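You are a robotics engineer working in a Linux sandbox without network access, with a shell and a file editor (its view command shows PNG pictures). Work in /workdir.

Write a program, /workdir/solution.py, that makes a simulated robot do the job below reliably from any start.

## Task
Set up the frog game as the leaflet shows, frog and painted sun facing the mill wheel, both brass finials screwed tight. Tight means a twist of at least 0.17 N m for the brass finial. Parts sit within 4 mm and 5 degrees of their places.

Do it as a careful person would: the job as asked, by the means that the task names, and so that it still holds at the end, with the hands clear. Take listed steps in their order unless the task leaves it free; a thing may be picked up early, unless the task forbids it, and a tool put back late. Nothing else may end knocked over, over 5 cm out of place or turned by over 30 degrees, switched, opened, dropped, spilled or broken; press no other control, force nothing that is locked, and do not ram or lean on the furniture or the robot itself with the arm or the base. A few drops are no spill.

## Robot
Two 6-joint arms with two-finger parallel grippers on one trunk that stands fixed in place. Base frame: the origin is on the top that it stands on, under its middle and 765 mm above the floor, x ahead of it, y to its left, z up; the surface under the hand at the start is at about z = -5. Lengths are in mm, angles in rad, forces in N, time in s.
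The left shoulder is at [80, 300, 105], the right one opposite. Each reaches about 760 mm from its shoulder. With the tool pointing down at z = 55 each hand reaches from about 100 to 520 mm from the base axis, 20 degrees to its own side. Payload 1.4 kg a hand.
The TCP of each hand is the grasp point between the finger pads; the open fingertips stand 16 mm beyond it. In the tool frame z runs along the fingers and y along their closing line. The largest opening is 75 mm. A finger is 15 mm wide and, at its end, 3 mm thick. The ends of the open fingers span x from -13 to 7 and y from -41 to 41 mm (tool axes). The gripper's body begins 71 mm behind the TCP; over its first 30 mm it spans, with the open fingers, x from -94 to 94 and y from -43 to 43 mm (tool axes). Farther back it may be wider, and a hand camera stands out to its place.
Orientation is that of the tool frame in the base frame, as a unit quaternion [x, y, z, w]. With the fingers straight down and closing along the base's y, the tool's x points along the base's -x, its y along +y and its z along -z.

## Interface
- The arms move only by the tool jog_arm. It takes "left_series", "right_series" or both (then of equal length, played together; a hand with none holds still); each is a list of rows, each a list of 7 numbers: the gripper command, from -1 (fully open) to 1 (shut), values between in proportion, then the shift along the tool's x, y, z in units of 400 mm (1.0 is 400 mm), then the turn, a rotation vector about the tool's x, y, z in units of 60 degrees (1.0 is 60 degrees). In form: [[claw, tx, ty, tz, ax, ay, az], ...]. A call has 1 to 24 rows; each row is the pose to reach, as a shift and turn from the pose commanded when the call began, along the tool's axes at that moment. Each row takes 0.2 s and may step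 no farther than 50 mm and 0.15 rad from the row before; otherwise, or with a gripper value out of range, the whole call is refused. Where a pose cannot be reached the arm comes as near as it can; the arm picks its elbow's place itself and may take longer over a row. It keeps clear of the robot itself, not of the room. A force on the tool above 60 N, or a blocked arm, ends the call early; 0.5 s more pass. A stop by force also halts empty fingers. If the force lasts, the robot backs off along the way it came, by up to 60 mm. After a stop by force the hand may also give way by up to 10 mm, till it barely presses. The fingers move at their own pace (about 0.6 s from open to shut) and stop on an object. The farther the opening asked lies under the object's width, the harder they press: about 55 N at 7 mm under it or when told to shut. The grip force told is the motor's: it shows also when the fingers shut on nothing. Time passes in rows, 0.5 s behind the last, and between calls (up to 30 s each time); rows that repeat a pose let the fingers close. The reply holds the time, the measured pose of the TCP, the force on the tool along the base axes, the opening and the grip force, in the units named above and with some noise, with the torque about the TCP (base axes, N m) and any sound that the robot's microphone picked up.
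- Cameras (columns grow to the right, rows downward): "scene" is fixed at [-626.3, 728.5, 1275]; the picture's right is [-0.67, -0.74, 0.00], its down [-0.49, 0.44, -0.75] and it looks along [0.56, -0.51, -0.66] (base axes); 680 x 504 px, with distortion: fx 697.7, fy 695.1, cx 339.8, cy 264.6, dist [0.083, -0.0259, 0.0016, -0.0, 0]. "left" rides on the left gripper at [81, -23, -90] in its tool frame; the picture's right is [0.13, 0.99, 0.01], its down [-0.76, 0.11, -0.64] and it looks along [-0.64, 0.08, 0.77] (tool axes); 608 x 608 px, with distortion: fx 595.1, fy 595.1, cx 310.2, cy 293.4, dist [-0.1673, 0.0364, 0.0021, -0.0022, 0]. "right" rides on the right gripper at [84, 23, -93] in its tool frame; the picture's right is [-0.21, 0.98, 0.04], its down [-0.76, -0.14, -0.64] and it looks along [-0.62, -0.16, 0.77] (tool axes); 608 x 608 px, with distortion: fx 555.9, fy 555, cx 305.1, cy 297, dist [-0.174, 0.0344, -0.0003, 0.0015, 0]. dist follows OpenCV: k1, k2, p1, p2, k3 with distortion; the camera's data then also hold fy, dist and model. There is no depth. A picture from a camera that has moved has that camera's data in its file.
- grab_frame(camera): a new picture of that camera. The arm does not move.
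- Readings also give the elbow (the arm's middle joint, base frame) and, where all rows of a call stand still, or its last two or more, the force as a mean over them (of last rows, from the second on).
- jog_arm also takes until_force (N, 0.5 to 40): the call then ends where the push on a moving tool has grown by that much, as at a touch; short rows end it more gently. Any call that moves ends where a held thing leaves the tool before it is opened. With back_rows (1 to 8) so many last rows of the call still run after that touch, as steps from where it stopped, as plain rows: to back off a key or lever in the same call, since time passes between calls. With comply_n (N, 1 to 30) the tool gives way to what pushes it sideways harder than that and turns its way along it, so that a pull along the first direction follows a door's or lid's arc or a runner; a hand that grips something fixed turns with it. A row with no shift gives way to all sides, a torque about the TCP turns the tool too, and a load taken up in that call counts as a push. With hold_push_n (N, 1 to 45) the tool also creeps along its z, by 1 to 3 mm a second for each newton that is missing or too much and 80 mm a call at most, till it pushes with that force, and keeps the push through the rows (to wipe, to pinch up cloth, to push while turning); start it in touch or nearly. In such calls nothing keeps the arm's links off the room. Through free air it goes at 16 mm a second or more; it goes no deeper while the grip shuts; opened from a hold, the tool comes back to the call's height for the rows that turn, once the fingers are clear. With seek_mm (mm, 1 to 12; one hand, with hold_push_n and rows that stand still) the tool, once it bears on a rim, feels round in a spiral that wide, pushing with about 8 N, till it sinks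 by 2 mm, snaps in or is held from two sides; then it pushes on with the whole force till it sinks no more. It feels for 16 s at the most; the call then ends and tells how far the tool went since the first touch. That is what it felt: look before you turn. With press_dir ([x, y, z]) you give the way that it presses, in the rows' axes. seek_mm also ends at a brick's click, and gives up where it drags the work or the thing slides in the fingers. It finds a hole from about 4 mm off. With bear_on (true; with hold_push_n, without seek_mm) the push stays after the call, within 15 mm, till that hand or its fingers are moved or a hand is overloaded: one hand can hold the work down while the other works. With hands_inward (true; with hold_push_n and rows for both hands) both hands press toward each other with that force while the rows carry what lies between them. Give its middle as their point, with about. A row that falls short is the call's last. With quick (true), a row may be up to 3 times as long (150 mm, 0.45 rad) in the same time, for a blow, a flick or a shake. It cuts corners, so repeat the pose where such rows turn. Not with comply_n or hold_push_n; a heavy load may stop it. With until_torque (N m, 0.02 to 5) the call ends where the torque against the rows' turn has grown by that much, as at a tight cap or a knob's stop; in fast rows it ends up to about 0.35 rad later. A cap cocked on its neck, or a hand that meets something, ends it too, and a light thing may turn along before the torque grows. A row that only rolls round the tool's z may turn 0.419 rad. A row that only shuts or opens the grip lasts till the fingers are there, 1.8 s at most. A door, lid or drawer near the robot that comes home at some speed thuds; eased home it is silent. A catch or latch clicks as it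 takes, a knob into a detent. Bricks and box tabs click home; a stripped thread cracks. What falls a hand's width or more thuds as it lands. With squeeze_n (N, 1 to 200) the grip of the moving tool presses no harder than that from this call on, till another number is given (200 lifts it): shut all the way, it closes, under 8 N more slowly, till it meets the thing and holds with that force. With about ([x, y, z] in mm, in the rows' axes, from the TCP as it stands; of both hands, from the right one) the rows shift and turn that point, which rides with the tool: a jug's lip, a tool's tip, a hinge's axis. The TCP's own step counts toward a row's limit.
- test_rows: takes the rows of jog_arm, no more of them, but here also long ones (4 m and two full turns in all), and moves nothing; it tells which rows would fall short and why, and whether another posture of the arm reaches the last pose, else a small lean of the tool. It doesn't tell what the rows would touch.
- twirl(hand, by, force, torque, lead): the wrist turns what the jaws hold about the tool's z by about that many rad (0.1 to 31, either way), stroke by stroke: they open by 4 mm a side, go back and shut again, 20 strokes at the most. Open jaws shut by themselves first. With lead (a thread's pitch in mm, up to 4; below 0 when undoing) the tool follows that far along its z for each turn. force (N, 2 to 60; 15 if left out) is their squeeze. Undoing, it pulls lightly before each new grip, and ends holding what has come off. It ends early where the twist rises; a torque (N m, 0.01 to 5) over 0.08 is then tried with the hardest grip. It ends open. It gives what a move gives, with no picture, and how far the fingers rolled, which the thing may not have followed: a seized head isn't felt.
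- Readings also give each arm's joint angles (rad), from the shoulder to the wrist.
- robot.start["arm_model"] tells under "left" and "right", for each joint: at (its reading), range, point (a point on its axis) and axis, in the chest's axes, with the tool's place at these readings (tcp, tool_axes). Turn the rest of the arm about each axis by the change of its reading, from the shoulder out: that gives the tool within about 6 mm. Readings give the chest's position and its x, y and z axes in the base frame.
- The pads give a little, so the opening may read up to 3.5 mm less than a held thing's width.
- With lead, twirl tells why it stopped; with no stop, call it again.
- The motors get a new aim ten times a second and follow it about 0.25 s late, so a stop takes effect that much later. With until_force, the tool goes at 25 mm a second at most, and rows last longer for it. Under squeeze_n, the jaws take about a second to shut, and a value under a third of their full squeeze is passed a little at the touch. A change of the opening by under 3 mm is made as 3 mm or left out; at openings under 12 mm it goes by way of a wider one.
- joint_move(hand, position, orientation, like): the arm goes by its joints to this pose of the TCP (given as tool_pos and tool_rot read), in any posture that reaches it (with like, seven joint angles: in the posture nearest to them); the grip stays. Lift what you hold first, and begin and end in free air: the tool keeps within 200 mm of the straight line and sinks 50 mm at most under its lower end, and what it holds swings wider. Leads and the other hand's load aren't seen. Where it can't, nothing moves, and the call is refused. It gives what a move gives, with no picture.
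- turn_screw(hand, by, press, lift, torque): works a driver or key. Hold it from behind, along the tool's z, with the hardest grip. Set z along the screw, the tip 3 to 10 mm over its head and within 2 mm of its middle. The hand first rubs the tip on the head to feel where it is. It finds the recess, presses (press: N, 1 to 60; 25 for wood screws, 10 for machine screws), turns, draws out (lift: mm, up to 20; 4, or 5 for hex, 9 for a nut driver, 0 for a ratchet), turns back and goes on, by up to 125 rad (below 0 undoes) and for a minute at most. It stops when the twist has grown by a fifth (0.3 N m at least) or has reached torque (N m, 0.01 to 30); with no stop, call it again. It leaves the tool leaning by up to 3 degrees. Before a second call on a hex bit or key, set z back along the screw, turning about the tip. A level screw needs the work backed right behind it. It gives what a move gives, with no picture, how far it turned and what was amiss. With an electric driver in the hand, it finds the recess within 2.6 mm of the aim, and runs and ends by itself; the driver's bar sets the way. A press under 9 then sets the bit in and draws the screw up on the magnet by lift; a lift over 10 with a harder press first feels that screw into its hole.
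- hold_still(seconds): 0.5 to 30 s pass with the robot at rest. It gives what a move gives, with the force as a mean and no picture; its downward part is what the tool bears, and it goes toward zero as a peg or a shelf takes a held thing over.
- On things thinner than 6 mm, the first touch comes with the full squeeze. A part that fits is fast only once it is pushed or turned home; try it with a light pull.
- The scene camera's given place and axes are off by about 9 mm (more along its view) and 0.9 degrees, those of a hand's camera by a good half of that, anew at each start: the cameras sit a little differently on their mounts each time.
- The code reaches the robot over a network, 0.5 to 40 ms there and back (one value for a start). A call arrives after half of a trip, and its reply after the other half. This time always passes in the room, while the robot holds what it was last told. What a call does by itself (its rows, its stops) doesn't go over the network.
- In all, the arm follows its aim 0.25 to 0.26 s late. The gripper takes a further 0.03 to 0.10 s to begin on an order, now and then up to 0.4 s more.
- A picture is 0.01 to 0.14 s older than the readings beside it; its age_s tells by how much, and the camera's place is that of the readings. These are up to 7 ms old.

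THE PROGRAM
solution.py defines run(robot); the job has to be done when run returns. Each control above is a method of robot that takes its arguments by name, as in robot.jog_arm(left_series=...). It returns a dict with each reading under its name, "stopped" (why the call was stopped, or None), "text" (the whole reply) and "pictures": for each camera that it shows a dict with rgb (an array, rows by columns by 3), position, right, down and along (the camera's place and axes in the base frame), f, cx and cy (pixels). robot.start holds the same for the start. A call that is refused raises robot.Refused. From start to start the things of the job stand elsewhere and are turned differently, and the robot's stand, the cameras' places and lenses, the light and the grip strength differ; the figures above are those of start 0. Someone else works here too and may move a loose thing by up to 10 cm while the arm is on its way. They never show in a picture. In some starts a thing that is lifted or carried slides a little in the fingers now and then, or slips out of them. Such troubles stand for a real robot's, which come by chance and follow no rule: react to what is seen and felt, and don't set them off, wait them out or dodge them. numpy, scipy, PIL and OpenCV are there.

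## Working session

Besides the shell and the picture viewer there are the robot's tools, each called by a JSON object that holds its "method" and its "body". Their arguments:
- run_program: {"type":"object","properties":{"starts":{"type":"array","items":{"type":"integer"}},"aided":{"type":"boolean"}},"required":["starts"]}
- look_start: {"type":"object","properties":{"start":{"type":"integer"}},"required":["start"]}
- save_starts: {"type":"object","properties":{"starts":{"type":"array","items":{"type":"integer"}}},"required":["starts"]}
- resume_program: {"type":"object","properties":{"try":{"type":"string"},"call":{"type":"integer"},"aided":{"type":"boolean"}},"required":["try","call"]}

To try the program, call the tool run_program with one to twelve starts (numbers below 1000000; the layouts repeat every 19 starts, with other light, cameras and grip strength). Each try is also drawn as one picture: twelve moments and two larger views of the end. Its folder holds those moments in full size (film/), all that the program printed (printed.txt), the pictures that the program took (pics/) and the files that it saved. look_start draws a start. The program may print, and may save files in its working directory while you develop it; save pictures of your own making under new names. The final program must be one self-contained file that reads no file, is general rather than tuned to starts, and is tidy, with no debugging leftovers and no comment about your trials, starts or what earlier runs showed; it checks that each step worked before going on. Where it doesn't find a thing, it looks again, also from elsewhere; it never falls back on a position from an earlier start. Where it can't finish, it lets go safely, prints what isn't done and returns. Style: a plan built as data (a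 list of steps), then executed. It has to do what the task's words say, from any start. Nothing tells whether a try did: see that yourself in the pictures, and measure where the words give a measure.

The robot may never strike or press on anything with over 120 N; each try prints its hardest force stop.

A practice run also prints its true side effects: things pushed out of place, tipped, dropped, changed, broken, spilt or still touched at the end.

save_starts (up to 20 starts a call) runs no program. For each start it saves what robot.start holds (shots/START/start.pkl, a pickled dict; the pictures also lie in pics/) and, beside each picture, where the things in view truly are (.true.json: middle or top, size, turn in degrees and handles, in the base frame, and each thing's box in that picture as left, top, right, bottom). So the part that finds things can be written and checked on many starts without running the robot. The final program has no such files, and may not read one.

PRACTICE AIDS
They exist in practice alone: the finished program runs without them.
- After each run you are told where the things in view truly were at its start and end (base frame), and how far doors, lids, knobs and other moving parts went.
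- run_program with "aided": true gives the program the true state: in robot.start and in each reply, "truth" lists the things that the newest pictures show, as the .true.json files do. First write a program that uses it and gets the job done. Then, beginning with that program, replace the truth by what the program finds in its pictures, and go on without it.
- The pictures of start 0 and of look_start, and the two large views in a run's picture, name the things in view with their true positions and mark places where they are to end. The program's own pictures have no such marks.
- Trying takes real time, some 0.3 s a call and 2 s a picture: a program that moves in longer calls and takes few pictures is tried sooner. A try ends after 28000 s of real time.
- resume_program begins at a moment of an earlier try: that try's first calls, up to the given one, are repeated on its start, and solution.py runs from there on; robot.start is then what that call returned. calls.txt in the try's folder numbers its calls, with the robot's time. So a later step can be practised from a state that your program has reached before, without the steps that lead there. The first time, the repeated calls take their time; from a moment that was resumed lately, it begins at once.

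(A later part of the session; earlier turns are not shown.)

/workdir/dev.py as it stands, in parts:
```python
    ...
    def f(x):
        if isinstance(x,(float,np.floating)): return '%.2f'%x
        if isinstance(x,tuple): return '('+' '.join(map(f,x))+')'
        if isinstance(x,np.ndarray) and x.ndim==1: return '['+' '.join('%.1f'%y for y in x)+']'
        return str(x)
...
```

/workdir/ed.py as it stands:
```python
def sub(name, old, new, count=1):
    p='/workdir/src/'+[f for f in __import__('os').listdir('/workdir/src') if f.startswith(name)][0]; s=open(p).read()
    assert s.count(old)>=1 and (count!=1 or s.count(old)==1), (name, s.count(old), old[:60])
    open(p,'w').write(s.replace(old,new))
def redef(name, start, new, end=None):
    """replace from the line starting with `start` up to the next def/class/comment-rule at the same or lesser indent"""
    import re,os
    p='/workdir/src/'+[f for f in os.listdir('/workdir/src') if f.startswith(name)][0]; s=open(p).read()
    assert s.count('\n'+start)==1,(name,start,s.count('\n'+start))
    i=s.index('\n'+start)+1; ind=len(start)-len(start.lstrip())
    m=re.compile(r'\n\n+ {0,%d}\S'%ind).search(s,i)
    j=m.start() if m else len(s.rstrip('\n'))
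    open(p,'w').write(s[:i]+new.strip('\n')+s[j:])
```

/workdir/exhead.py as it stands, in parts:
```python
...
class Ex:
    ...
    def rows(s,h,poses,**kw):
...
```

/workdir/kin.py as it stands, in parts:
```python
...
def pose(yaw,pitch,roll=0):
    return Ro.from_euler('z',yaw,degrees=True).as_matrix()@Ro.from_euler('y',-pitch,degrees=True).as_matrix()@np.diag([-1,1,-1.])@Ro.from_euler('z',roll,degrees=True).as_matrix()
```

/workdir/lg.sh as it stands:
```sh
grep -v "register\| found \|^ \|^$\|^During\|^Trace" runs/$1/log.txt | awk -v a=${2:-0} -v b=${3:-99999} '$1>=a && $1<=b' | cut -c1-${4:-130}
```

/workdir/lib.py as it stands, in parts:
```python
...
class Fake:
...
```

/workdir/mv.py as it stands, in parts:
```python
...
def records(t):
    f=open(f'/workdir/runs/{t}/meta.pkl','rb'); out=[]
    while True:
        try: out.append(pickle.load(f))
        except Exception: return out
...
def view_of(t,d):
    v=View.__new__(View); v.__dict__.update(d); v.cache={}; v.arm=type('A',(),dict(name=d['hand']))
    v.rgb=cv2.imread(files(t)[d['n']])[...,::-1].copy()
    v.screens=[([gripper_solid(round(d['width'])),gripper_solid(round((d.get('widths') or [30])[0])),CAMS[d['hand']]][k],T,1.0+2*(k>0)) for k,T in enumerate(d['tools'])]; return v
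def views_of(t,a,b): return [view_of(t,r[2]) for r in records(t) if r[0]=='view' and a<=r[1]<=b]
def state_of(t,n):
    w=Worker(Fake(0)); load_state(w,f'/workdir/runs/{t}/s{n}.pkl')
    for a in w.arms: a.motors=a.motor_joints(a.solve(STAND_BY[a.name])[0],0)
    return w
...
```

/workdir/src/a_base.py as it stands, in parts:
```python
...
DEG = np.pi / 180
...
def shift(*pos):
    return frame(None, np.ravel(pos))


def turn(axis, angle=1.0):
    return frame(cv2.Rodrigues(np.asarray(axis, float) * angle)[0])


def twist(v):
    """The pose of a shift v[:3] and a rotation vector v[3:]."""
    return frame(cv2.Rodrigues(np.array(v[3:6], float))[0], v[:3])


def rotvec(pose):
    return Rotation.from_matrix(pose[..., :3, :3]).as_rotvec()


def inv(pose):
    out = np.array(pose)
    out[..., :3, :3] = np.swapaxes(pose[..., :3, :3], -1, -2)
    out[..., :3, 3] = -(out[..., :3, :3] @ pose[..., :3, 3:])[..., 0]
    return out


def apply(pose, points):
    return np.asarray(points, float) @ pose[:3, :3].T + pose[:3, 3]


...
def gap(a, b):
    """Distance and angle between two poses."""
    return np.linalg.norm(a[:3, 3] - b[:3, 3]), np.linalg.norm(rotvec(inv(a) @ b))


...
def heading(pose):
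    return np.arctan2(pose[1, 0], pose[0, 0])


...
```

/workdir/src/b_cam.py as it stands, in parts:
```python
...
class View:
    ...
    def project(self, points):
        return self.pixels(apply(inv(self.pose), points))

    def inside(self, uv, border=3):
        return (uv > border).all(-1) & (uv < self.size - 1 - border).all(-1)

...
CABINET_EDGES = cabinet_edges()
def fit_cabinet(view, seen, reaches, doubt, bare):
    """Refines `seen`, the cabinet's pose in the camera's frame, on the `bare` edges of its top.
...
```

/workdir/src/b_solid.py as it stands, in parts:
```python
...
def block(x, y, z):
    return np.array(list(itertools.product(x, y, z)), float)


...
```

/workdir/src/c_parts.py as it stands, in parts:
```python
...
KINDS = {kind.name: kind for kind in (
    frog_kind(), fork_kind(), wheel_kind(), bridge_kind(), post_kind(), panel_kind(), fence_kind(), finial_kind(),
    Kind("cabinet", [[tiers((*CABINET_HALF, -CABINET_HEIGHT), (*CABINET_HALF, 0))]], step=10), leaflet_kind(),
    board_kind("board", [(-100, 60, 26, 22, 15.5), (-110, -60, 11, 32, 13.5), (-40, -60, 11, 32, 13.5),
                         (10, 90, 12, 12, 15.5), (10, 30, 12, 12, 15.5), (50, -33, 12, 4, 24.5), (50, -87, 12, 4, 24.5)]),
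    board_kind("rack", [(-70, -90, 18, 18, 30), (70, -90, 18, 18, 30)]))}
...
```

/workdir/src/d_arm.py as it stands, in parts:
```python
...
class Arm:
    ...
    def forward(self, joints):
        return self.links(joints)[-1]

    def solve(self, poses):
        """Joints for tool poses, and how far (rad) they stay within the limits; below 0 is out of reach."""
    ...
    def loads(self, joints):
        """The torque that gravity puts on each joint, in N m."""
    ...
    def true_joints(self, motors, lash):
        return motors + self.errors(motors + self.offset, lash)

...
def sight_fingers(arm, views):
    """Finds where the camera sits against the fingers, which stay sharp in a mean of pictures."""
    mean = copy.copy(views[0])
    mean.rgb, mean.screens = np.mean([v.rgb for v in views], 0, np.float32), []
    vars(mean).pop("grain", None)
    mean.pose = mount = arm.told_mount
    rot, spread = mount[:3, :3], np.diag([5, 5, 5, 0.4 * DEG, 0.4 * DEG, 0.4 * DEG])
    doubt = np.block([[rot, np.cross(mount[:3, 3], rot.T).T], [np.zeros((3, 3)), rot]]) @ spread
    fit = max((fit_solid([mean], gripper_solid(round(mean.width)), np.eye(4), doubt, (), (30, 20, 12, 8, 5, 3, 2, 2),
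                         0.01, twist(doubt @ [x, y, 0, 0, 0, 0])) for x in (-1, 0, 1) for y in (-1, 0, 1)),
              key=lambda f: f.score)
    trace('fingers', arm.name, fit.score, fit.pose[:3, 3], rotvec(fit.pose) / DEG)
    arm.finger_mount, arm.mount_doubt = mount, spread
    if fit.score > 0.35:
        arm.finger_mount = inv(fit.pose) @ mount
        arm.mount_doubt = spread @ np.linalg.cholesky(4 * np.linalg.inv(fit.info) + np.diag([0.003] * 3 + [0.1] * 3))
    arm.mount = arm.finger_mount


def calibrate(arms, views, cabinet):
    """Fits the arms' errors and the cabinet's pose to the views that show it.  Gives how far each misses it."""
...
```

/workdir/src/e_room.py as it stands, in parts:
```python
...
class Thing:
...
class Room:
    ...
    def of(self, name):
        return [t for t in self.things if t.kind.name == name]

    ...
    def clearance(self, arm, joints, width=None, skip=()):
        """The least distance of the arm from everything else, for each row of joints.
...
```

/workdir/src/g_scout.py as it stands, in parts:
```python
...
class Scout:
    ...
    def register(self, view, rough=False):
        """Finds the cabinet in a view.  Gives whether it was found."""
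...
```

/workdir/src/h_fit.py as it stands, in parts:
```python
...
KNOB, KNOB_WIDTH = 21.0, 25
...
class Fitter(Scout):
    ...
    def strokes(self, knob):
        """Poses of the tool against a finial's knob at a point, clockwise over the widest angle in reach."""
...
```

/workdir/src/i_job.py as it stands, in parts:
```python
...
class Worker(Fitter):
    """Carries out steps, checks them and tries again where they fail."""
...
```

```bash
cd /workdir; ls shots | tr '\n' ' '; cat > t44.py <<'E'
from mv import *
t=sys.argv[1]; s=int(t.split('start')[1]); a,b=int(sys.argv[2]),int(sys.argv[3])
w=Worker(Fake(s)); V=views_of(t,a,b)
for v in V: v.arm=getattr(w,v.hand)
T=[x for r in records(t) if r[0]=='truth' for x in r[2] if 'cabinet' in x['name']][0]
w.cabinet=Thing(KINDS['cabinet'],shift(*T['centre'][:2],57)@turn(Z,(T['yaw']+90)*DEG)); w.room.things=[w.cabinet]
LOG=open('/dev/null','w')
import lib,mfit,mv
lib.LOG=LOG
for v in V: w.register(v,True)
lib.LOG=sys.stdout
for arm in w.arms: sight_fingers(arm,[v for v in V[1:] if v.arm is arm])
for k in range(2):
    m=calibrate(w.arms,V,w.cabinet); print(m)
    for arm in w.arms: print(arm.name,arm.offset/DEG,arm.sag/DEG,arm.play/DEG,(inv(arm.finger_mount)@arm.mount)[:3,3],rotvec(inv(arm.finger_mount)@arm.mount)/DEG)
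    lib.LOG=LOG; V=[v for v in V if w.register(v,True)]
cv2.imwrite('v/a.png',np.hstack([np.mean([v.rgb for v in V[1:] if v.arm is arm],0) for arm in w.arms])[...,::-1])
E
echo
```

```text
0 1 10 11 12 13 14 15 16 17 18 19 2 20 22 3 33 38 4 5 6 7 8 9 
```

{"method": "save_starts", "body": {"starts": [23]}}

```text
shots/23: start.pkl, pics/000_scene.true.json, pics/000_right.true.json, pics/000_left.true.json
```

```bash
cd /workdir; python3 t44.py 043_start23 0 60 | grep -v register; grep -h "fingers\|calibrated" runs/043*/log.txt | grep -v "TROUBLE\|LOST\|FAILED" | cut -c1-70 | paste - - -
```

```text
fingers right 0.47 [0.2 3.2 2.0] [-1.1 0.9 -0.6]
fingers left 0.73 [4.4 0.6 -4.1] [-0.1 0.3 0.7]
[ 4.68  0.57  0.26  0.59  0.33  0.3   0.53  1.18  0.17  0.9   7.57 16.09  1.17 16.93  4.24 10.27  6.31  4.94 12.02  7.89  7.14  1.33  4.38  2.68]
right [ 0.74  0.57  0.51 -4.02  0.05 -1.82] [0.   0.05 0.03 0.08 0.56 0.16] [0.   0.26 0.1  0.08 0.12 0.05] [-0.8   2.23  1.52] [0.82 0.03 0.48]
left [ 0.04  0.2  -0.45  1.61 -2.23  3.46] [0.   0.03 0.06 0.26 0.3  0.  ] [0.   0.25 0.1  0.11 0.09 0.02] [-0.15  0.25  0.01] [ 0.04 -0.02  0.04]
[ 4.68  0.56  0.26  0.59  0.31  0.3   0.53  1.18  0.17  0.9   7.57 16.09  1.18 16.93  4.23 10.27  6.31  4.94 12.02  7.89  7.13  1.32  4.38  2.68]
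right [ 0.74  0.57  0.51 -4.02  0.05 -1.82] [0.   0.05 0.03 0.08 0.56 0.16] [0.   0.26 0.1  0.08 0.12 0.05] [-0.8   2.24  1.52] [0.82 0.03 0.48]
left [ 0.04  0.2  -0.45  1.61 -2.23  3.46] [0.   0.03 0.06 0.26 0.3  0.01] [0.   0.25 0.1  0.11 0.09 0.03] [-0.15  0.26  0.01] [ 0.04 -0.02  0.04]
27 fingers left 0.73 [4.4 0.6 -4.1] [-0.1 0.3 0.7]	59 fingers right 0.47 [0.2 3.2 2.0] [-1.1 0.9 -0.6]	60 calibrated 24 3.45 16.94
84 fingers left 0.74 [4.5 0.6 -4.1] [-0.1 0.3 0.7]	117 fingers right 0.47 [0.8 3.8 1.8] [-0.1 0.0 -0.4]	118 calibrated 24 3.16 14.20
142 fingers left 0.75 [4.4 0.6 -3.9] [-0.0 0.1 0.7]	175 fingers right 0.46 [2.8 5.0 -1.0] [-0.1 0.0 -0.6]	176 calibrated 24 1.70 9.82
30 fingers left 0.83 [-1.6 -1.7 -3.7] [-0.7 -0.2 0.3]	64 fingers right 0.76 [-4.0 0.1 6.1] [0.1 -0.5 0.3]	65 calibrated 24 0.33 1.10
30 fingers left 0.75 [-7.5 -2.3 -1.3] [0.1 -0.1 -0.0]	62 fingers right 0.45 [9.6 1.5 -0.6] [0.2 -0.2 -0.4]	63 calibrated 24 1.88 9.42
88 fingers left 0.76 [-7.5 -2.2 -1.3] [0.0 -0.1 -0.0]	125 fingers right 0.43 [9.5 1.6 -0.6] [0.1 -0.2 -0.4]	126 calibrated 24 2.23 9.44
152 fingers left 0.73 [-7.5 -2.3 -1.3] [0.1 -0.1 -0.0]	187 fingers right 0.46 [6.8 1.9 0.5] [-0.2 -0.3 -0.8]	188 calibrated 24 1.25 6.28
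28 fingers left 0.66 [-3.8 -2.9 2.1] [-0.1 -0.2 -0.3]	61 fingers right 0.72 [-4.2 -1.1 4.0] [0.1 -0.0 0.0]	62 calibrated 24 0.48 7.81
30 fingers left 0.78 [-6.1 2.2 2.8] [0.4 -0.3 -0.2]	64 fingers right 0.69 [-5.7 4.4 1.6] [0.2 -0.2 -0.3]	65 calibrated 24 0.43 0.82
29 fingers left 0.76 [-0.6 5.9 8.6] [-0.3 0.2 -0.4]	65 fingers right 0.76 [4.8 -3.4 -4.5] [-0.5 -0.1 -0.6]	66 calibrated 24 0.48 1.56
27 fingers left 0.74 [-4.5 1.0 2.0] [0.4 -0.1 0.1]	61 fingers right 0.65 [4.0 -0.5 2.9] [-0.0 -0.3 -0.2]	62 calibrated 24 0.33 0.82
28 fingers left 0.76 [1.7 1.4 -6.9] [0.0 -0.2 0.4]	62 fingers right 0.84 [-1.1 -6.2 -1.9] [-0.2 0.1 -0.2]	63 calibrated 24 0.42 1.06
31 fingers left 0.81 [0.4 -1.3 -1.6] [0.4 0.2 -0.4]	68 fingers right 0.72 [-2.7 0.4 4.9] [0.3 -0.6 0.4]	69 calibrated 24 0.50 1.40
32 fingers left 0.86 [-6.2 -2.1 -0.8] [-0.3 -0.4 -0.1]	67 fingers right 0.65 [-3.4 3.1 3.7] [0.2 0.1 0.0]	68 calibrated 24 0.50 0.97[ WARN:0@24.505] global loadsave.cpp:1063 imwrite_ Unsupported depth image for selected encoder is fallbacked to CV_8U.
```

View /workdir/v/a.png

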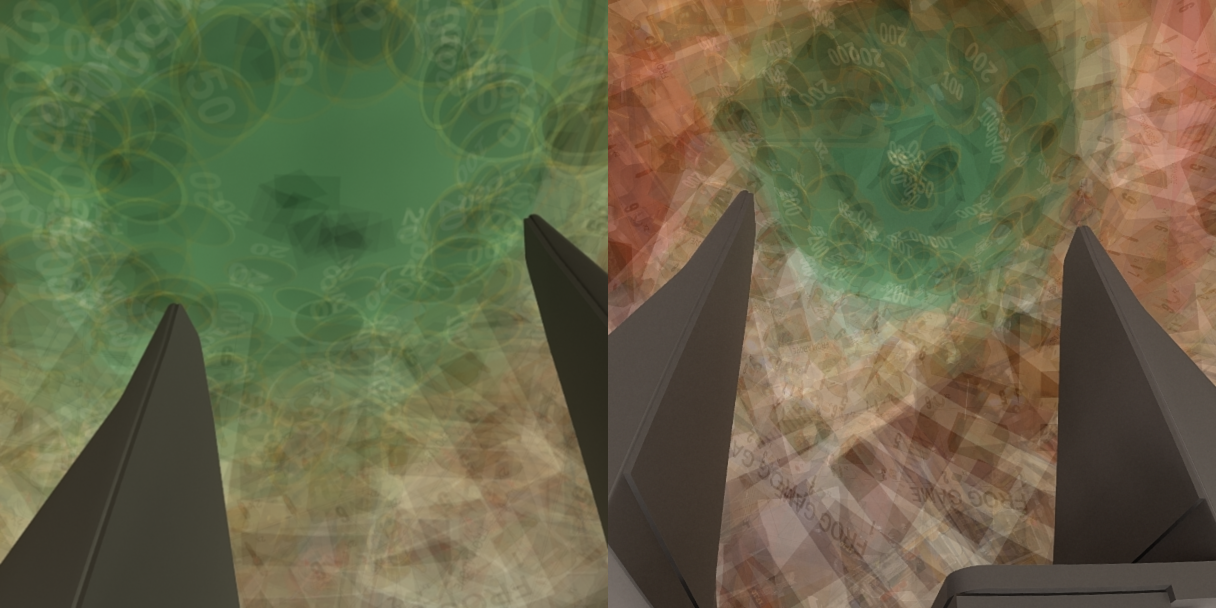

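```bash
cd /workdir; grep -H "fingers right\|calibrated" runs/03*/log.txt | grep -v "TROUBLE\|LOST\|FAILED" | sed 's/runs.//; s/.log.txt:[0-9]*//' | cut -c1-70 | paste - - | cut -c1-130
```

```text
030_start3fingers right 0.71 [4.41 3.22 0.07] [0.02 0.12 -0.39]	030_start3calibrated 23 [0.54 0.50 0.82 0.45 0.06 0.90 0.46 0.16 0
030_start4fingers right 0.84 [0.88 3.93 -7.61] [-0.47 -0.43 -0.20]	030_start4calibrated 24 [0.78 2.04 0.47 0.70 0.63 0.20 0.45 0.2
031_start0fingers right 0.69 [1.89 5.72 2.97] [-0.53 -0.35 -0.66]	031_start0calibrated 23 [0.61 0.78 0.41 0.57 0.75 1.02 1.21 0.84
031_start1fingers right 0.80 [-2.05 -6.24 -2.75] [0.36 -0.34 0.16]	031_start1calibrated 24 [0.72 0.99 0.68 0.62 1.14 1.40 0.94 0.3
031_start12fingers right 0.67 [-7.04 4.38 0.07] [-0.36 -0.85 -0.27]	031_start12calibrated 23 [0.67 0.40 0.31 1.51 0.27 0.57 0.37 0
031_start14fingers right 0.51 [-3.49 -0.62 -2.77] [0.31 -0.84 0.36]	031_start14calibrated 24 [0.70 0.90 0.47 1.25 1.69 0.55 0.24 0
031_start2fingers right 0.76 [5.48 -0.72 -7.58] [0.07 -0.46 -0.03]	031_start2calibrated 24 [0.56 1.13 0.53 0.64 0.86 0.43 0.08 0.6
031_start6fingers right 0.68 [4.84 3.77 -7.69] [-0.08 -0.41 -0.13]	031_start6calibrated 23 [0.54 0.79 0.45 0.78 0.94 2.60 0.43 0.9
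031_start8fingers right 0.75 [3.73 -1.29 -3.54] [0.29 -0.24 0.14]	031_start8calibrated 23 [0.25 0.67 1.37 0.18 0.46 1.22 1.44 0.82
031_start9fingers right 0.79 [1.14 8.32 -0.71] [-0.33 -0.16 -0.08]	031_start9calibrated 24 [1.33 0.33 0.48 0.37 1.15 1.12 0.80 0.8
032_start10fingers right 0.72 [-5.17 3.09 0.06] [0.21 -0.30 -0.15]	032_start10calibrated 24 [1.47 0.51 0.25 0.24 0.81 0.55 0.44 0.
032_start11fingers right 0.69 [-2.69 4.43 1.13] [-0.20 -0.06 0.59]	032_start11calibrated 22 [0.76 1.08 0.31 0.71 0.85 0.37 1.05 0.
032_start13fingers right 0.80 [-1.98 -6.92 -2.35] [0.17 -0.27 0.20]	032_start13calibrated 23 [0.53 0.51 0.86 0.97 0.91 0.53 0.58 0
032_start15fingers right 0.79 [8.40 5.84 -1.08] [0.38 -0.01 -0.46]	032_start15calibrated 23 [0.30 0.39 0.24 1.66 15.0 0.52 1.24 0.
032_start16fingers right 0.70 [-1.07 1.67 2.28] [0.65 0.23 0.05]	032_start16calibrated 24 [0.52 5.95 0.46 0.91 0.87 0.35 0.43 1.69
032_start17fingers right 0.80 [6.08 7.50 -7.59] [0.29 -0.18 -0.10]	032_start17calibrated 24 [0.33 0.35 0.41 0.63 1.20 0.53 0.31 0.
032_start18fingers right 0.65 [-7.78 3.98 8.00] [-0.09 0.14 -0.29]	032_start18calibrated 24 [0.60 0.94 0.67 0.79 1.00 0.53 0.34 0.
032_start5fingers right 0.68 [-7.15 -1.92 8.12] [0.10 0.12 0.03]	032_start5calibrated 24 [0.30 0.82 0.16 0.49 0.58 0.18 0.17 0.10 
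032_start7fingers right 0.66 [-5.92 3.95 3.17] [-0.20 -0.35 -0.25]	032_start7calibrated 23 [0.73 1.57 0.69 1.32 0.31 0.55 0.78 0.3
033_start0 fingers right 0.70 [1.9 5.8 2.9] [-0.4 -0.3 -0.5]	033_start0 calibrated 21 0.60 1.17
033_start10 fingers right 0.75 [-5.1 3.2 0.1] [0.2 -0.2 -0.0]	033_start10 calibrated 24 0.36 1.00
033_start3 fingers right 0.74 [4.4 3.2 0.0] [-0.0 0.1 -0.5]	033_start3 calibrated 20 0.34 1.03
034_start0 fingers right 0.72 [2.0 5.7 2.7] [-0.6 -0.1 -0.7]	034_start10 fingers right 0.76 [-5.2 3.2 0.0] [0.2 -0.3 -0.0]
034_start14 fingers right 0.63 [-4.3 -0.6 -3.6] [0.1 -1.2 0.3]	034_start3 fingers right 0.74 [4.5 3.2 -0.2] [-0.1 0.3 -0.5]
035_start0 fingers right 0.72 [2.1 5.7 2.7] [-0.6 -0.1 -0.7]	035_start0 calibrated 24 0.46 1.11
035_start10 fingers right 0.73 [-5.2 3.1 0.1] [0.2 -0.3 -0.2]	035_start10 calibrated 24 0.39 0.80
035_start14 fingers right 0.61 [-4.2 -0.6 -3.5] [0.1 -1.2 0.3]	035_start14 calibrated 24 0.38 0.85
039_start19 fingers right 0.79 [-8.1 -3.6 3.0] [0.3 0.1 -0.2]	039_start19 calibrated 24 0.59 2.44
039_start21 fingers right 0.65 [-2.6 1.0 2.0] [-0.0 0.2 -0.7]	039_start21 calibrated 24 0.58 2.75
039_start22 fingers right 0.83 [8.9 3.7 -3.7] [-1.1 -0.1 -0.4]	039_start22 calibrated 24 0.33 0.87
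039_start25 fingers right 0.72 [-4.1 0.1 6.3] [0.1 -0.6 0.3]	039_start25 calibrated 24 0.43 1.17
039_start27 fingers right 0.73 [-4.2 -1.1 4.0] [0.1 -0.0 0.0]	039_start27 calibrated 24 0.51 8.46
```

```bash
cd /workdir; python3 - <<'E'
from ed import *
sub('d_',"""                         0.01, twist(doubt @ [x, y, 0, 0, 0, 0])) for x in (-1, 0, 1) for y in (-1, 0, 1)),
              key=lambda f: f.score)""","""                         0.01, shift(rot @ off)) for off in block(range(-15, 16, 5), range(-15, 16, 5), (-8, 0, 8))),
              key=lambda f: f.score)""")
E
time python3 t44.py 043_start23 0 60 2>&1| grep -v register | head -5; mkdir -p shots/26 shots/27; python3 - <<'E'
from mv import *
for t in ('043_start26','043_start27'):
    print([ (r[1],r[2]['hand'][0]) for r in records(t) if r[0]=='view'][:25])
E
```

```text
fingers right 0.83 [10.4 10.7 -13.2] [-0.1 -0.2 0.0]
fingers left 0.73 [4.4 0.6 -4.1] [-0.1 0.3 0.7]
[ WARN:0@26.943] global loadsave.cpp:1063 imwrite_ Unsupported depth image for selected encoder is fallbacked to CV_8U.
[0.18 0.87 0.41 0.6  0.37 0.43 0.71 1.16 0.18 0.88 0.44 0.31 0.52 0.59 0.5  0.36 0.17 0.45 0.33 0.26 0.18 0.56 0.3  0.48]
right [ 1.68  0.   -0.05 -3.51  0.04 -0.52] [0.   0.03 0.06 0.19 0.59 0.12] [0.   0.25 0.1  0.09 0.12 0.04] [ 0.01  0.15 -0.11] [ 0.07 -0.04 -0.03]
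[(6, 'r'), (9, 'l'), (12, 'l'), (15, 'l'), (18, 'l'), (20, 'l'), (23, 'l'), (26, 'l'), (28, 'l'), (30, 'l'), (34, 'r'), (36, 'r'), (38, 'r'), (40, 'r'), (43, 'r'), (45, 'r'), (47, 'r'), (49, 'r'), (51, 'r'), (54, 'r'), (56, 'r'), (58, 'r'), (60, 'r'), (62, 'r'), (65, 'r')]
[(7, 'r'), (10, 'l'), (13, 'l'), (16, 'l'), (18, 'l'), (20, 'l'), (22, 'l'), (24, 'l'), (26, 'l'), (28, 'l'), (32, 'r'), (34, 'r'), (37, 'r'), (40, 'r'), (42, 'r'), (45, 'r'), (47, 'r'), (49, 'r'), (51, 'r'), (53, 'r'), (55, 'r'), (57, 'r'), (59, 'r'), (61, 'r'), (64, 'r')]
real	0m27.263s
user	0m28.226s
sys	0m0.451s
```

{"method": "save_starts", "body": {"starts": [26,27]}}

```text
shots/26: start.pkl, pics/000_scene.true.json, pics/000_right.true.json, pics/000_left.true.json
shots/27: start.pkl, pics/000_scene.true.json, pics/000_right.true.json, pics/000_left.true.json
```

```bash
cd /workdir; python3 - <<'E'
from ed import *
sub('d_',"block(range(-15, 16, 5), range(-15, 16, 5), (-8, 0, 8))","block(range(-18, 19, 6), range(-18, 19, 6), (-11, 0, 11))")
sub('d_',"np.diag([5, 5, 5, 0.4","np.diag([7, 7, 7, 0.4")
E
(python3 t44.py 043_start26 0 63 2>&1| grep -v "register\|WARN" | head -4; python3 t44.py 043_start23 0 60 2>&1| grep -v "register\|WARN" | head -3 ) > /tmp/a.txt & python3 t44.py 043_start27 0 62 2>&1| grep -v "register\|WARN" | head -5; wait; cat /tmp/a.txt; python3 mv.py 043_start25 500 663 
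```

```text
fingers right 0.72 [-4.2 -1.1 4.0] [0.1 -0.0 0.0]
fingers left 0.67 [-3.8 -2.9 2.2] [-0.2 -0.2 -0.3]
[0.25 1.26 0.57 1.44 0.34 0.47 0.49 0.63 0.49 0.26 0.29 0.41 7.81 0.34 1.42 0.87 0.54 0.36 0.23 0.77 0.2  0.64 0.31 0.53]
right [ 0.69 -0.46 -0.15 -5.87 -1.37 -0.63] [0.   0.03 0.06 0.2  0.51 0.08] [0.   0.24 0.1  0.13 0.1  0.03] [0.03 0.16 0.15] [0.07 0.04 0.02]
left [ 1.15  0.2  -0.31 -2.33 -0.34  2.46] [0.   0.03 0.05 0.26 0.56 0.06] [0.   0.25 0.1  0.11 0.07 0.04] [-0.37  0.33  0.06] [0.12 0.12 0.11]
fingers right 0.69 [0.7 4.0 8.3] [0.2 0.2 -0.4]
fingers left 0.75 [-7.5 -2.3 -1.3] [0.1 -0.1 -0.0]
[0.34 1.05 0.29 0.75 0.56 0.19 0.27 0.54 0.51 0.68 0.19 0.31 0.4  0.19 0.66 0.52 0.39 0.55 0.36 0.45 0.41 0.4  0.89]
right [ 1.94 -0.16 -0.32 -3.33  0.54 -3.37] [0.   0.04 0.07 0.24 0.48 0.1 ] [0.   0.25 0.1  0.08 0.12 0.04] [-0.07  0.37 -0.18] [ 0.06 -0.11 -0.01]
fingers right 0.83 [10.4 10.7 -13.2] [-0.1 -0.2 0.0]
fingers left 0.73 [4.4 0.6 -4.1] [-0.1 0.3 0.7]
[0.18 0.85 0.4  0.58 0.38 0.43 0.73 1.17 0.18 0.87 0.44 0.31 0.52 0.59 0.5  0.35 0.17 0.45 0.34 0.26 0.18 0.56 0.29 0.49]
```

View /workdir/v/a.png

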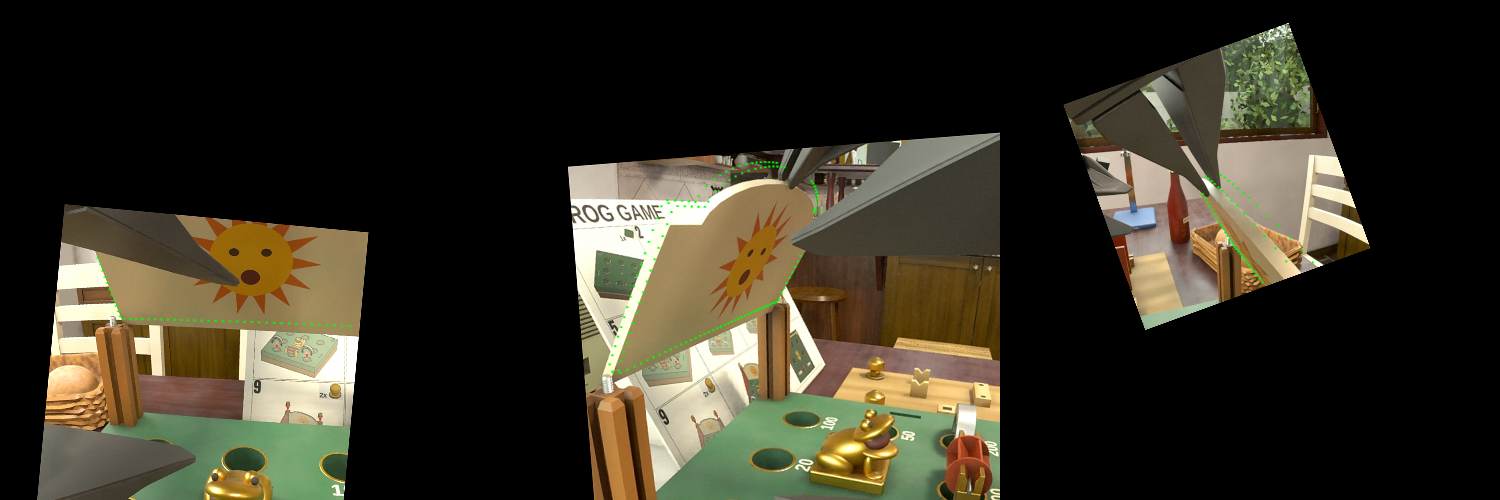

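```bash
cd /workdir; grep -B2 "fingers missed" runs/043_start28/log.txt | cut -c1-100; sh lg.sh 043_start27 1095 1140 130 | grep -v "locate\|hover"; python3 - <<'E'
from mv import *
t='043_start27'
w=state_of(t,1376)
for r in records(t):
    if r[0]=='fit' and r[1]>1100: p=inv(w.cabinet.pose)@r[4]; print(r[1],p[:3,3],p[:3,2],apply(p,KNOB*Z))
knob=apply(r[4],KNOB*Z) if r[0]=='fit' else apply(w.cabinet.pose@p,KNOB*Z)
T=w.strokes(knob); print(len(T),np.arccos(-T[0][2,2])/DEG,[int(np.arctan2(x[1,2],x[0,2])/DEG) for x in T[[0,len(T)//2,-1]]],heading(w.cabinet.pose)/DEG)
print(w.room.clearance(w.right,w.right.solve(shift(knob)@T)[0],35,w.room.of('finial')))
E
python3 mv.py 043_start27 500 1235
```

```text
157  take frog 54 0.64 456.64 [-0.0 0.4 -0.7]
159   shut 57.50 [-0.6 -0.3 -2.8]
162 TROUBLE the fingers missed the frog
--
343  take wheel 36 0.79 296.82 [-1.2 1.1 0.8]
345   shut 40.20 [-1.7 0.9 -1.3]
348 TROUBLE the fingers missed the wheel
--
434  take bridge 58 0.79 222.43 [0.5 -0.2 0.6]
435   shut 70.00 [-2.4 0.6 -5.1]
438 TROUBLE the fingers missed the bridge
1097     mark right 0.87 144.01 [-0.3 -0.6 1.1]
1101   dip [0.4 -0.1 -2.5]
1108 CABINET (0.92 0.00)
1116  examine finial 0.48 494.64 (5.33 0.34) 4.53
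1122   stroke 29 25.20 0.48 [-5.5 1.9 -2.4] [-2.8 2.3 0.0] [-3.4 -1.9 0.0]
1126   stroke 29 25.20 0.70 [-3.6 2.0 -0.9] [-1.6 1.3 0.0] [-1.9 -1.0 0.0]
1130   stroke 29 25.20 0.49 [-3.0 2.0 -1.4] [-1.4 1.1 0.0] [-1.4 -0.8 0.0]
1134   stroke 29 25.20 0.74 [-1.9 4.6 -1.8] [-0.8 0.7 0.0] [0.5 0.3 0.0]
1139   tighten 3 0.08 [0.0 -0.0 0.0]
1140   tighten 5 0.09 [0.0 0.1 0.1]
1116 [ 105.93 -123.87  109.02] [0.   0.02 1.  ] [ 105.99 -123.48  130.02]
1235 [ 110.03 -124.93  100.5 ] [ 0.01 -0.01  1.  ] [ 110.21 -125.12  121.5 ]
1254 [ 109.61 -125.19  100.78] [ 0.01 -0.01  1.  ] [ 109.76 -125.35  121.78]
1272 [ 109.4  -125.24  100.99] [ 0.01 -0.    1.  ] [ 109.64 -125.33  121.99]
1291 [ 109.7  -125.31  100.74] [ 0.01 -0.01  1.  ] [ 109.92 -125.45  121.74]
1312 [ 109.59 -125.32  100.81] [ 0.01 -0.01  1.  ] [ 109.77 -125.47  121.81]
1331 [ 109.43 -125.45  100.92] [ 0.01 -0.01  1.  ] [ 109.7  -125.64  121.92]
1350 [ 109.82 -125.13  100.73] [ 0.01 -0.01  1.  ] [ 110.06 -125.32  121.72]
1369 [ 109.81 -125.24  100.84] [ 0.01 -0.01  1.  ] [ 109.97 -125.36  121.84]
27 48.00000000000002 [46, -5, -57] 1.7039257778215233
[14.53 14.45 14.43 14.07 13.78 13.63 13.58 11.16  8.52  8.21  9.4  13.11 12.64 11.63 10.82 10.27  9.46  8.6   8.07  7.89  7.83  7.88  8.04  8.53  9.36 10.47 11.52]
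```

```bash
cd /workdir; awk '{d=$2-p; p=$2; if(($1>=1211&&$1<=1243)||($1>=1254&&$1<=1263)) printf "%s:%.1f%s ", $1,d,substr($4,1,1)}' runs/043_start27/calls.txt; echo; ls runs/043_start27/film; ls runs/043_start27/pics | tail -3; python3 mv.py 043_start28 370 157 343 434 v163-170
```

```text
1211:1.0j 1212:4.1j 1213:1.6j 1214:4.6j 1215:0.7j 1216:4.2j 1217:1.3j 1218:4.6j 1219:0.9j 1220:4.2j 1221:1.3j 1222:4.6j 1223:0.7j 1224:1.0j 1225:1.3j 1226:2.6j 1227:0.0g 1228:2.6j 1229:0.0g 1230:4.2j 1231:2.8j 1232:0.0g 1233:4.6j 1234:3.1j 1235:0.1g 1236:4.7j 1237:1.8j 1238:2.3j 1239:1.6j 1240:0.7j 1241:0.9j 1242:1.4j 1243:4.5j 1254:0.1g 1255:4.9j 1256:1.3j 1257:1.6j 1258:2.3j 1259:1.7j 1260:0.8j 1261:0.9j 1262:1.4j 1263:3.7j 
00_0s.png
01_55s.png
02_143s.png
03_239s.png
04_379s.png
05_596s.png
06_912s.png
07_1127s.png
08_1393s.png
09_1718s.png
10_2342s.png
11_2707s.png
995_right.png
996_left.json
996_left.png
```

View /workdir/v/a.png

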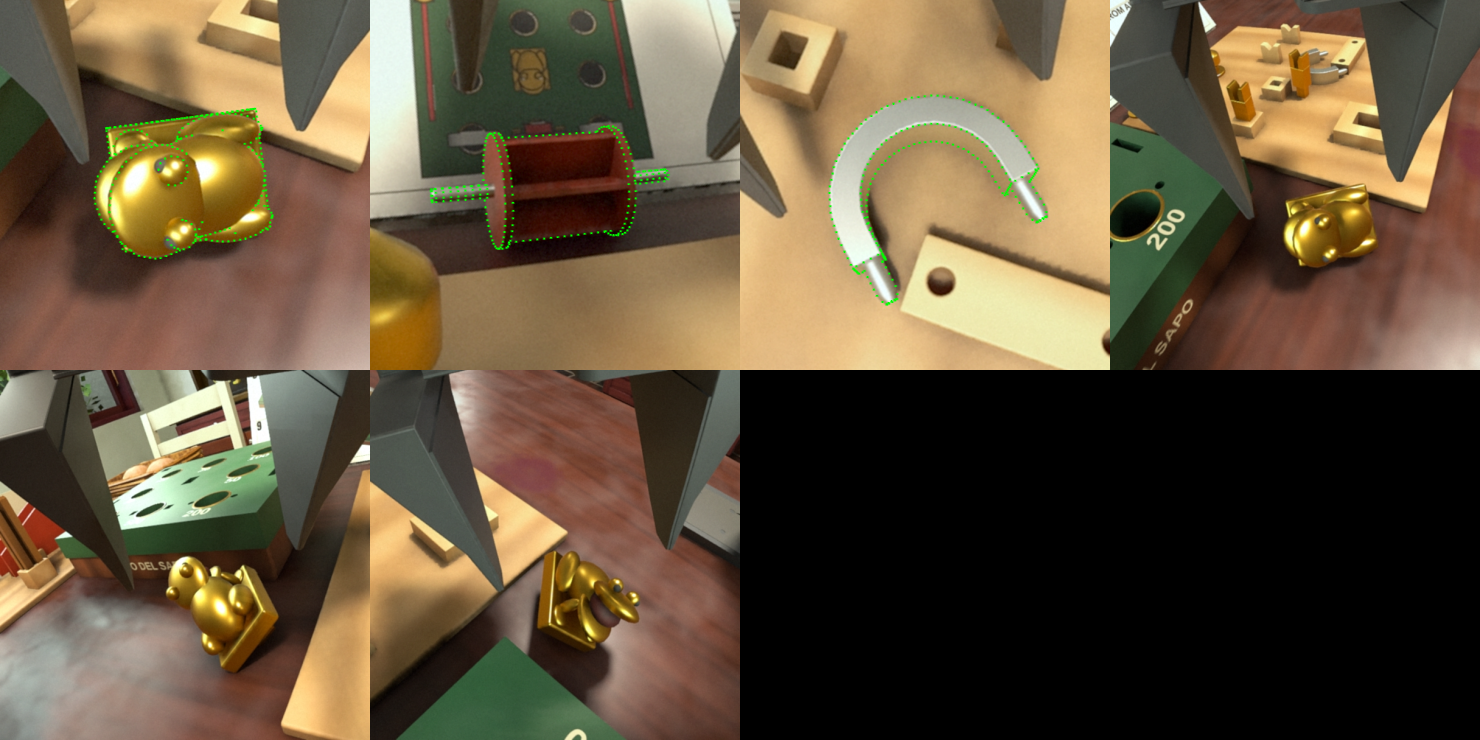

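```bash
cd /workdir; for t in 043_start28 043_start35 043_start38 039_start21 039_start22; do echo $t; grep -v register runs/$t/log.txt | grep -A2 "examine finial" | grep -B1 stroke | cut -c1-100 | grep -v "^--" | head -6; done; awk '$1>=1102 && $1<=1117' runs/043_start27/log.txt; python3 - <<'E'
from mv import *
t='043_start27'
V=views_of(t,0,62); w=state_of(t,1376); print(V[12].joints,w.right.loads(V[12].joints),w.right.range.T)
knob=apply(w.cabinet.pose,[110,-125,121]); T=w.strokes(knob); q=w.right.solve(shift(knob)@T)[0][[0,13,-1]]; print(q-w.right.offset, w.right.loads(q)); print(w.cabinet.pose[:3,3], state_of(t,1101).cabinet.pose[:3,3] if 0 else '')
print(sorted(int(f.split('/s')[-1][:-4]) for f in glob.glob(f'runs/{t}/s*.pkl')))
E
```

```text
043_start28
966  examine finial 0.59 498.10 (1.48 0.03) 1.05
971   stroke 29 25.00 0.15 [-3.1 -2.1 2.1] [-0.9 1.0 0.0] [-3.4 -1.4 0.0]
975   stroke 29 25.00 0.33 [-1.6 -0.9 1.4] [-0.3 0.3 0.0] [-1.7 -0.7 0.0]
1145  examine finial 0.54 490.36 (1.64 0.22) 1.24
1151   stroke 27 25.00 0.08 [0.6 -2.4 2.5] [-1.0 0.4 -0.0] [-0.9 -1.3 0.0]
1155   stroke 27 25.00 0.03 [1.5 -2.4 2.5] [-0.8 0.3 0.0] [-0.6 -0.8 -0.0]
043_start35
1018  examine finial 0.57 495.83 (1.02 0.40) 1.26
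1024   stroke 31 25.20 0.33 [0.9 0.6 -5.1] [-0.9 0.5 0.0] [0.9 0.6 0.0]
1029   stroke 31 25.50 0.23 [1.3 -1.2 -3.5] [-0.8 0.5 0.0] [0.4 0.3 0.0]
1231  examine finial 0.53 494.38 (0.87 0.18) 0.53
1236   stroke 23 25.50 0.33 [-0.3 0.5 0.5] [0.4 -0.1 0.0] [0.1 0.4 0.0]
1240   stroke 23 25.50 0.38 [-0.3 1.3 -2.4] [0.6 -0.2 -0.0] [0.3 1.1 0.0]
043_start38
990  examine finial 0.55 492.67 (0.72 0.20) 3.08
996   stroke 31 25.00 0.16 [-0.5 -0.9 0.5] [-0.7 0.4 -0.0] [-0.8 -0.4 -0.0]
1001   stroke 31 25.00 0.12 [0.9 -0.7 -2.0] [-0.4 0.2 0.0] [0.4 0.2 0.0]
1178  examine finial 0.57 493.55 (0.82 0.17) 1.63
1183   stroke 28 25.00 0.04 [0.7 -0.3 -0.6] [-0.7 0.1 0.0] [0.0 0.0 0.0]
1187   stroke 28 25.20 0.10 [-0.4 -0.0 -0.9] [-1.0 0.2 0.0] [-0.1 -0.2 -0.0]
039_start21
973  examine finial 0.56 495.44 (1.25 0.36) 2.03
979   stroke 25 25.20 0.25 [0.6 0.2 -2.5] [-0.3 0.3 0.0] [0.5 0.4 0.0]
983   stroke 25 25.20 0.07 [-0.2 -0.2 -1.3] [-0.1 0.1 0.0] [-0.2 -0.2 -0.0]
1132  examine finial 0.52 476.64 (0.83 0.32) 2.03
1137   stroke 23 25.10 0.87 [0.5 0.8 -2.0] [-0.4 0.5 0.0] [0.6 0.6 0.0]
1141   stroke 23 25.30 1.13 [-0.8 1.0 1.2] [-0.2 0.3 0.0] [0.1 0.1 -0.0]
039_start22
857  examine finial 0.59 498.33 (1.53 0.02) 1.08
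864   stroke 30 25.10 0.01 [-0.6 0.1 -0.4] [-0.3 0.4 -0.0] [-0.6 -0.1 -0.0]
869   stroke 30 25.10 0.45 [-1.5 -0.3 0.4] [-0.1 0.1 -0.0] [-1.4 -0.3 -0.0]
1073  examine finial 0.54 492.18 (0.68 0.21) 1.31
1079   stroke 31 25.10 0.32 [-0.6 -1.0 0.9] [0.5 -0.2 0.0] [-0.9 -0.7 -0.0]
1084   stroke 31 25.40 0.50 [-1.0 -0.4 1.0] [0.3 -0.1 0.0] [-0.8 -0.7 -0.0]
1108     register right False 345 355 [-0.5 0.7 -0.2]
1108 CABINET (0.92 0.00)
1116     register right False 0 0 [-0.0 0.0 -0.0]
1116     register right False 46 48 [0.5 -0.9 0.4]
1116     register right False 26 34 [-4.6 0.9 2.5]
1116  examine finial 0.48 494.64 (5.33 0.34) 4.53
[-0.82 -0.35  2.19  1.35 -0.97 -0.1 ] [ 0.    2.    4.92 -0.15  0.29 -0.08] [[-2.58 -1.54  0.03 -1.54 -1.54 -2.06]
 [ 3.02  2.06  3.05  1.54  1.54  2.06]]
[[-0.28  0.8   0.63  1.35 -0.69 -0.88]
 [-0.12  0.41  1.31  0.7   0.02  0.01]
 [ 0.05  0.79  0.63  1.35  0.73  0.9 ]] [[ 0.   11.16  5.24  0.58  0.16  0.  ]
 [ 0.    9.23  6.01  0.97  0.   -0.  ]
 [ 0.   11.15  5.25  0.58 -0.16  0.  ]]
[ 470.16 -231.91   56.39] 
[208, 244, 279, 296, 327, 345, 375, 393, 418, 459, 494, 534, 561, 581, 616, 635, 798, 816, 853, 865, 912, 982, 1000, 1062, 1080, 1376]
```

```bash
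cd /workdir; cat > t45.py <<'E'
from mv import *
import re
for t in sys.argv[1:]:
    D={r[1]:r[2] for r in records(t) if r[0]=='view'}
    n0=sorted(int(f.split('/s')[-1][:-4]) for f in glob.glob(f'runs/{t}/s*.pkl'))
    w=state_of(t,n0[-1]); R=w.right
    import lib; lib.LOG=open('/dev/null','w'); rows=[]
    for n,d in D.items():
        if d['hand']!='right' or n<0: continue
        v=view_of(t,d); v.arm=R; q=R.true_joints(v.joints,v.lash); v.pose=R.forward(q)@R.mount; v.on_cabinet=None
        uv=v.project(apply(w.cabinet.pose,CABINET_EDGES[0]))
        if v.inside(uv).mean()<0.35: continue
        seen,agree,shown=max((fit_cabinet(v,inv(v.pose)@w.cabinet.pose,r,(10,2*DEG),np.ones(len(uv),bool)) for r in ((20,14,9,5,3,2,2),)),key=lambda f:f[1])
        if agree<150: continue
        tool=w.cabinet.pose@inv(seen)@inv(R.mount); dq=(R.solve(tool)[0]-q)/DEG
        rows.append((gap(v.pose@seen,w.cabinet.pose)[0],n,v.joints,dq,R.loads(q)))
    print(t,len(rows),np.percentile([r[0] for r in rows],[50,75,90]))
    for r in sorted(rows,key=lambda r:-r[0])[:8]: print('%.1f'%r[0],*r[1:])
    print('high pitch'); 
    for r in sorted(rows,key=lambda r:-r[2][3])[:8]: print('%.1f'%r[0],*r[1:4])
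E
python3 t45.py 043_start27
```

```text
043_start27 90 [1.03 1.61 2.66]
16.9 872 [1.08 0.46 1.14 1.4  0.45 1.82] [ 2.21  0.25 -2.37  2.19  0.42  2.23] [ 0.    9.05  5.31  0.35 -0.06 -0.03]
15.5 560 [ 0.72 -0.39  2.59  0.11  0.62  0.41] [-2.46  0.77  0.94 -3.35 -0.29 -1.78] [ 0.    2.49  5.73  1.03 -0.1  -0.  ]
9.0 381 [-0.74  0.77  0.99  1.31 -0.43 -1.96] [ 1.31  0.78 -0.8   0.18 -0.09  0.55] [ 0.   11.14  5.33  0.27  0.08  0.03]
7.8 37 [-0.82 -0.35  2.19  1.35 -0.97 -0.1 ] [ 0.99  0.6   0.02 -2.62  0.13  2.74] [ 0.    2.1   5.05 -0.02  0.3  -0.08]
5.4 988 [1.11 0.5  1.09 1.31 0.38 1.96] [ 0.74  0.66 -1.18  1.03  0.43  0.78] [ 0.    9.5   5.45  0.49 -0.04 -0.04]
5.2 804 [1.12 0.57 0.78 1.43 0.17 1.86] [ 0.57  1.61 -2.72  1.79  0.36  0.69] [ 0.    9.73  5.19  0.65  0.03 -0.04]
3.2 102 [-1.22 -0.12  1.77  1.14 -0.16 -1.9 ] [-0.67 -0.22  0.04  0.24 -0.19 -0.57] [ 0.    4.54  5.64  0.64 -0.02  0.04]
3.1 183 [-1.2  -0.32  1.96  1.38 -0.06 -1.92] [ 0.02 -0.24  0.47 -0.22  0.21 -0.03] [ 0.    2.65  5.34  0.34 -0.05  0.02]
high pitch
1.9 195 [-0.52 -0.48  2.03  1.45  0.03 -1.13] [ 0.46  0.07  0.02 -0.3   0.45  0.29]
1.2 121 [ 0.12  0.16  1.57  1.45  0.51 -0.48] [ 0.17  0.01  0.14 -0.23  0.07  0.14]
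1.0 129 [-0.47 -0.37  1.93  1.45 -0.02 -1.71] [ 0.18  0.01 -0.07 -0.04  0.31  0.01]
0.3 289 [-0.4   0.41  1.48  1.45 -0.2  -1.97] [ 0.04 -0.09  0.04  0.01  0.12  0.06]
2.2 204 [-0.72 -0.4   1.97  1.45 -0.08 -1.96] [ 0.14 -0.06 -0.01 -0.04  0.39 -0.03]
1.3 825 [ 0.46  0.53  0.9   1.44  0.78 -1.08] [ 0.07  0.38 -0.41  0.46  0.07  0.3 ]
0.2 51 [0.26 0.39 1.25 1.44 0.24 0.92] [ 0.05 -0.08  0.15 -0.08  0.06  0.07]
1.5 892 [0.92 0.46 1.15 1.43 0.16 1.82] [ 0.15  0.22 -0.08  0.23  0.14  0.2 ]
```

```bash
cd /workdir; python3 - <<'E'
from mv import *
for t in ('043_start27','039_start27','043_start28','043_start35','043_start38','043_start30','043_start32','043_start25','039_start21','039_start22'):
    n0=sorted(int(f.split('/s')[-1][:-4]) for f in glob.glob(f'runs/{t}/s*.pkl'))
    T=[x for r in records(t) if r[0]=='truth' for x in r[2] if 'cabinet' in x['name']]
    for n,c in ((n0[0],T[0]),(n0[-1],T[-1])):
        s=pickle.load(open(f'runs/{t}/s{n}.pkl','rb')); cab=s['things'][0][1]; st=s['arms']['right']['stand']
        print(t,n,st[:3,3],cab[:3,3],c['centre'],'%.1f'%(np.linalg.norm((cab-st)[:2,3])-np.linalg.norm(np.array(c['centre'][:2])-[60,-300])),'%.1f'%(heading(cab)/DEG-c['yaw']-90))
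E
grep CABINET runs/043_start27/log.txt | head -5
```

```text
043_start27 208 [  59.65 -299.5   105.06] [ 470.16 -231.91   56.39] [448.0, -241.0, 27.0] 23.6 0.7
043_start27 1376 [  59.65 -299.5   105.06] [ 470.16 -231.91   56.39] [448.0, -241.0, 27.0] 23.6 0.7
039_start27 160 [  59.63 -299.69  105.06] [ 470.13 -231.68   56.35] [448.0, -241.0, 27.0] 23.6 0.8
039_start27 555 [  59.63 -299.69  105.06] [ 390.29 -222.23   56.35] [368.0, -231.0, 27.0] 24.0 0.6
043_start28 146 [  59.56 -299.1   104.39] [ 455.59 -311.39   51.45] [440.0, -316.0, 22.0] 15.9 1.4
043_start28 1283 [  59.56 -299.1   104.39] [ 452.29 -281.41   51.45] [437.0, -286.0, 22.0] 15.9 1.1
043_start35 170 [  59.73 -299.64  104.1 ] [ 454.51 -169.93   51.14] [445.0, -173.0, 21.0] 10.1 0.3
043_start35 1393 [  59.73 -299.64  104.1 ] [ 454.51 -169.93   51.14] [445.0, -173.0, 21.0] 10.1 0.3
043_start38 216 [  59.29 -299.83  105.79] [ 423.13 -180.35   59.36] [431.0, -191.0, 26.0] -3.7 2.4
043_start38 1306 [  59.29 -299.83  105.79] [ 423.13 -180.35   59.36] [431.0, -191.0, 26.0] -3.7 2.4
043_start30 156 [  59.17 -300.5   106.21] [ 426.35 -208.32   54.29] [424.0, -223.0, 21.0] 6.5 2.0
043_start30 1797 [  59.17 -300.5   106.21] [ 426.35 -208.32   54.29] [425.0, -223.0, 21.0] 5.5 2.0
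043_start32 157 [  60.   -300.39  104.69] [ 438.84 -265.     53.65] [437.0, -263.0, 23.0] 1.7 -0.7
043_start32 418 [  60.   -300.39  104.69] [ 438.84 -265.     53.65] [437.0, -263.0, 23.0] 1.7 -0.7
043_start25 210 [  60.32 -301.07  105.14] [ 430.44 -282.3    61.01] [431.0, -278.0, 28.0] -1.1 -0.6
043_start25 1565 [  60.32 -301.07  105.14] [ 430.44 -282.3    61.01] [433.0, -278.0, 28.0] -3.1 -0.6
039_start21 159 [  59.94 -299.33  105.28] [ 483.25 -211.13   58.83] [472.0, -211.0, 27.0] 10.9 -0.5
039_start21 1680 [  59.94 -299.33  105.28] [ 483.25 -211.13   58.83] [472.0, -211.0, 27.0] 10.9 -0.5
039_start22 149 [  60.08 -300.8   104.88] [ 403.06 -334.74   59.89] [400.0, -336.0, 27.0] 2.7 0.2
039_start22 1459 [  60.08 -300.8   104.88] [ 403.06 -334.74   59.89] [400.0, -336.0, 27.0] 2.7 0.2
702 CABINET (0.56 0.00)
1011 CABINET (0.56 0.00)
1108 CABINET (0.92 0.00)
1227 CABINET (0.08 0.00)
1245 CABINET (1.37 0.00)
```

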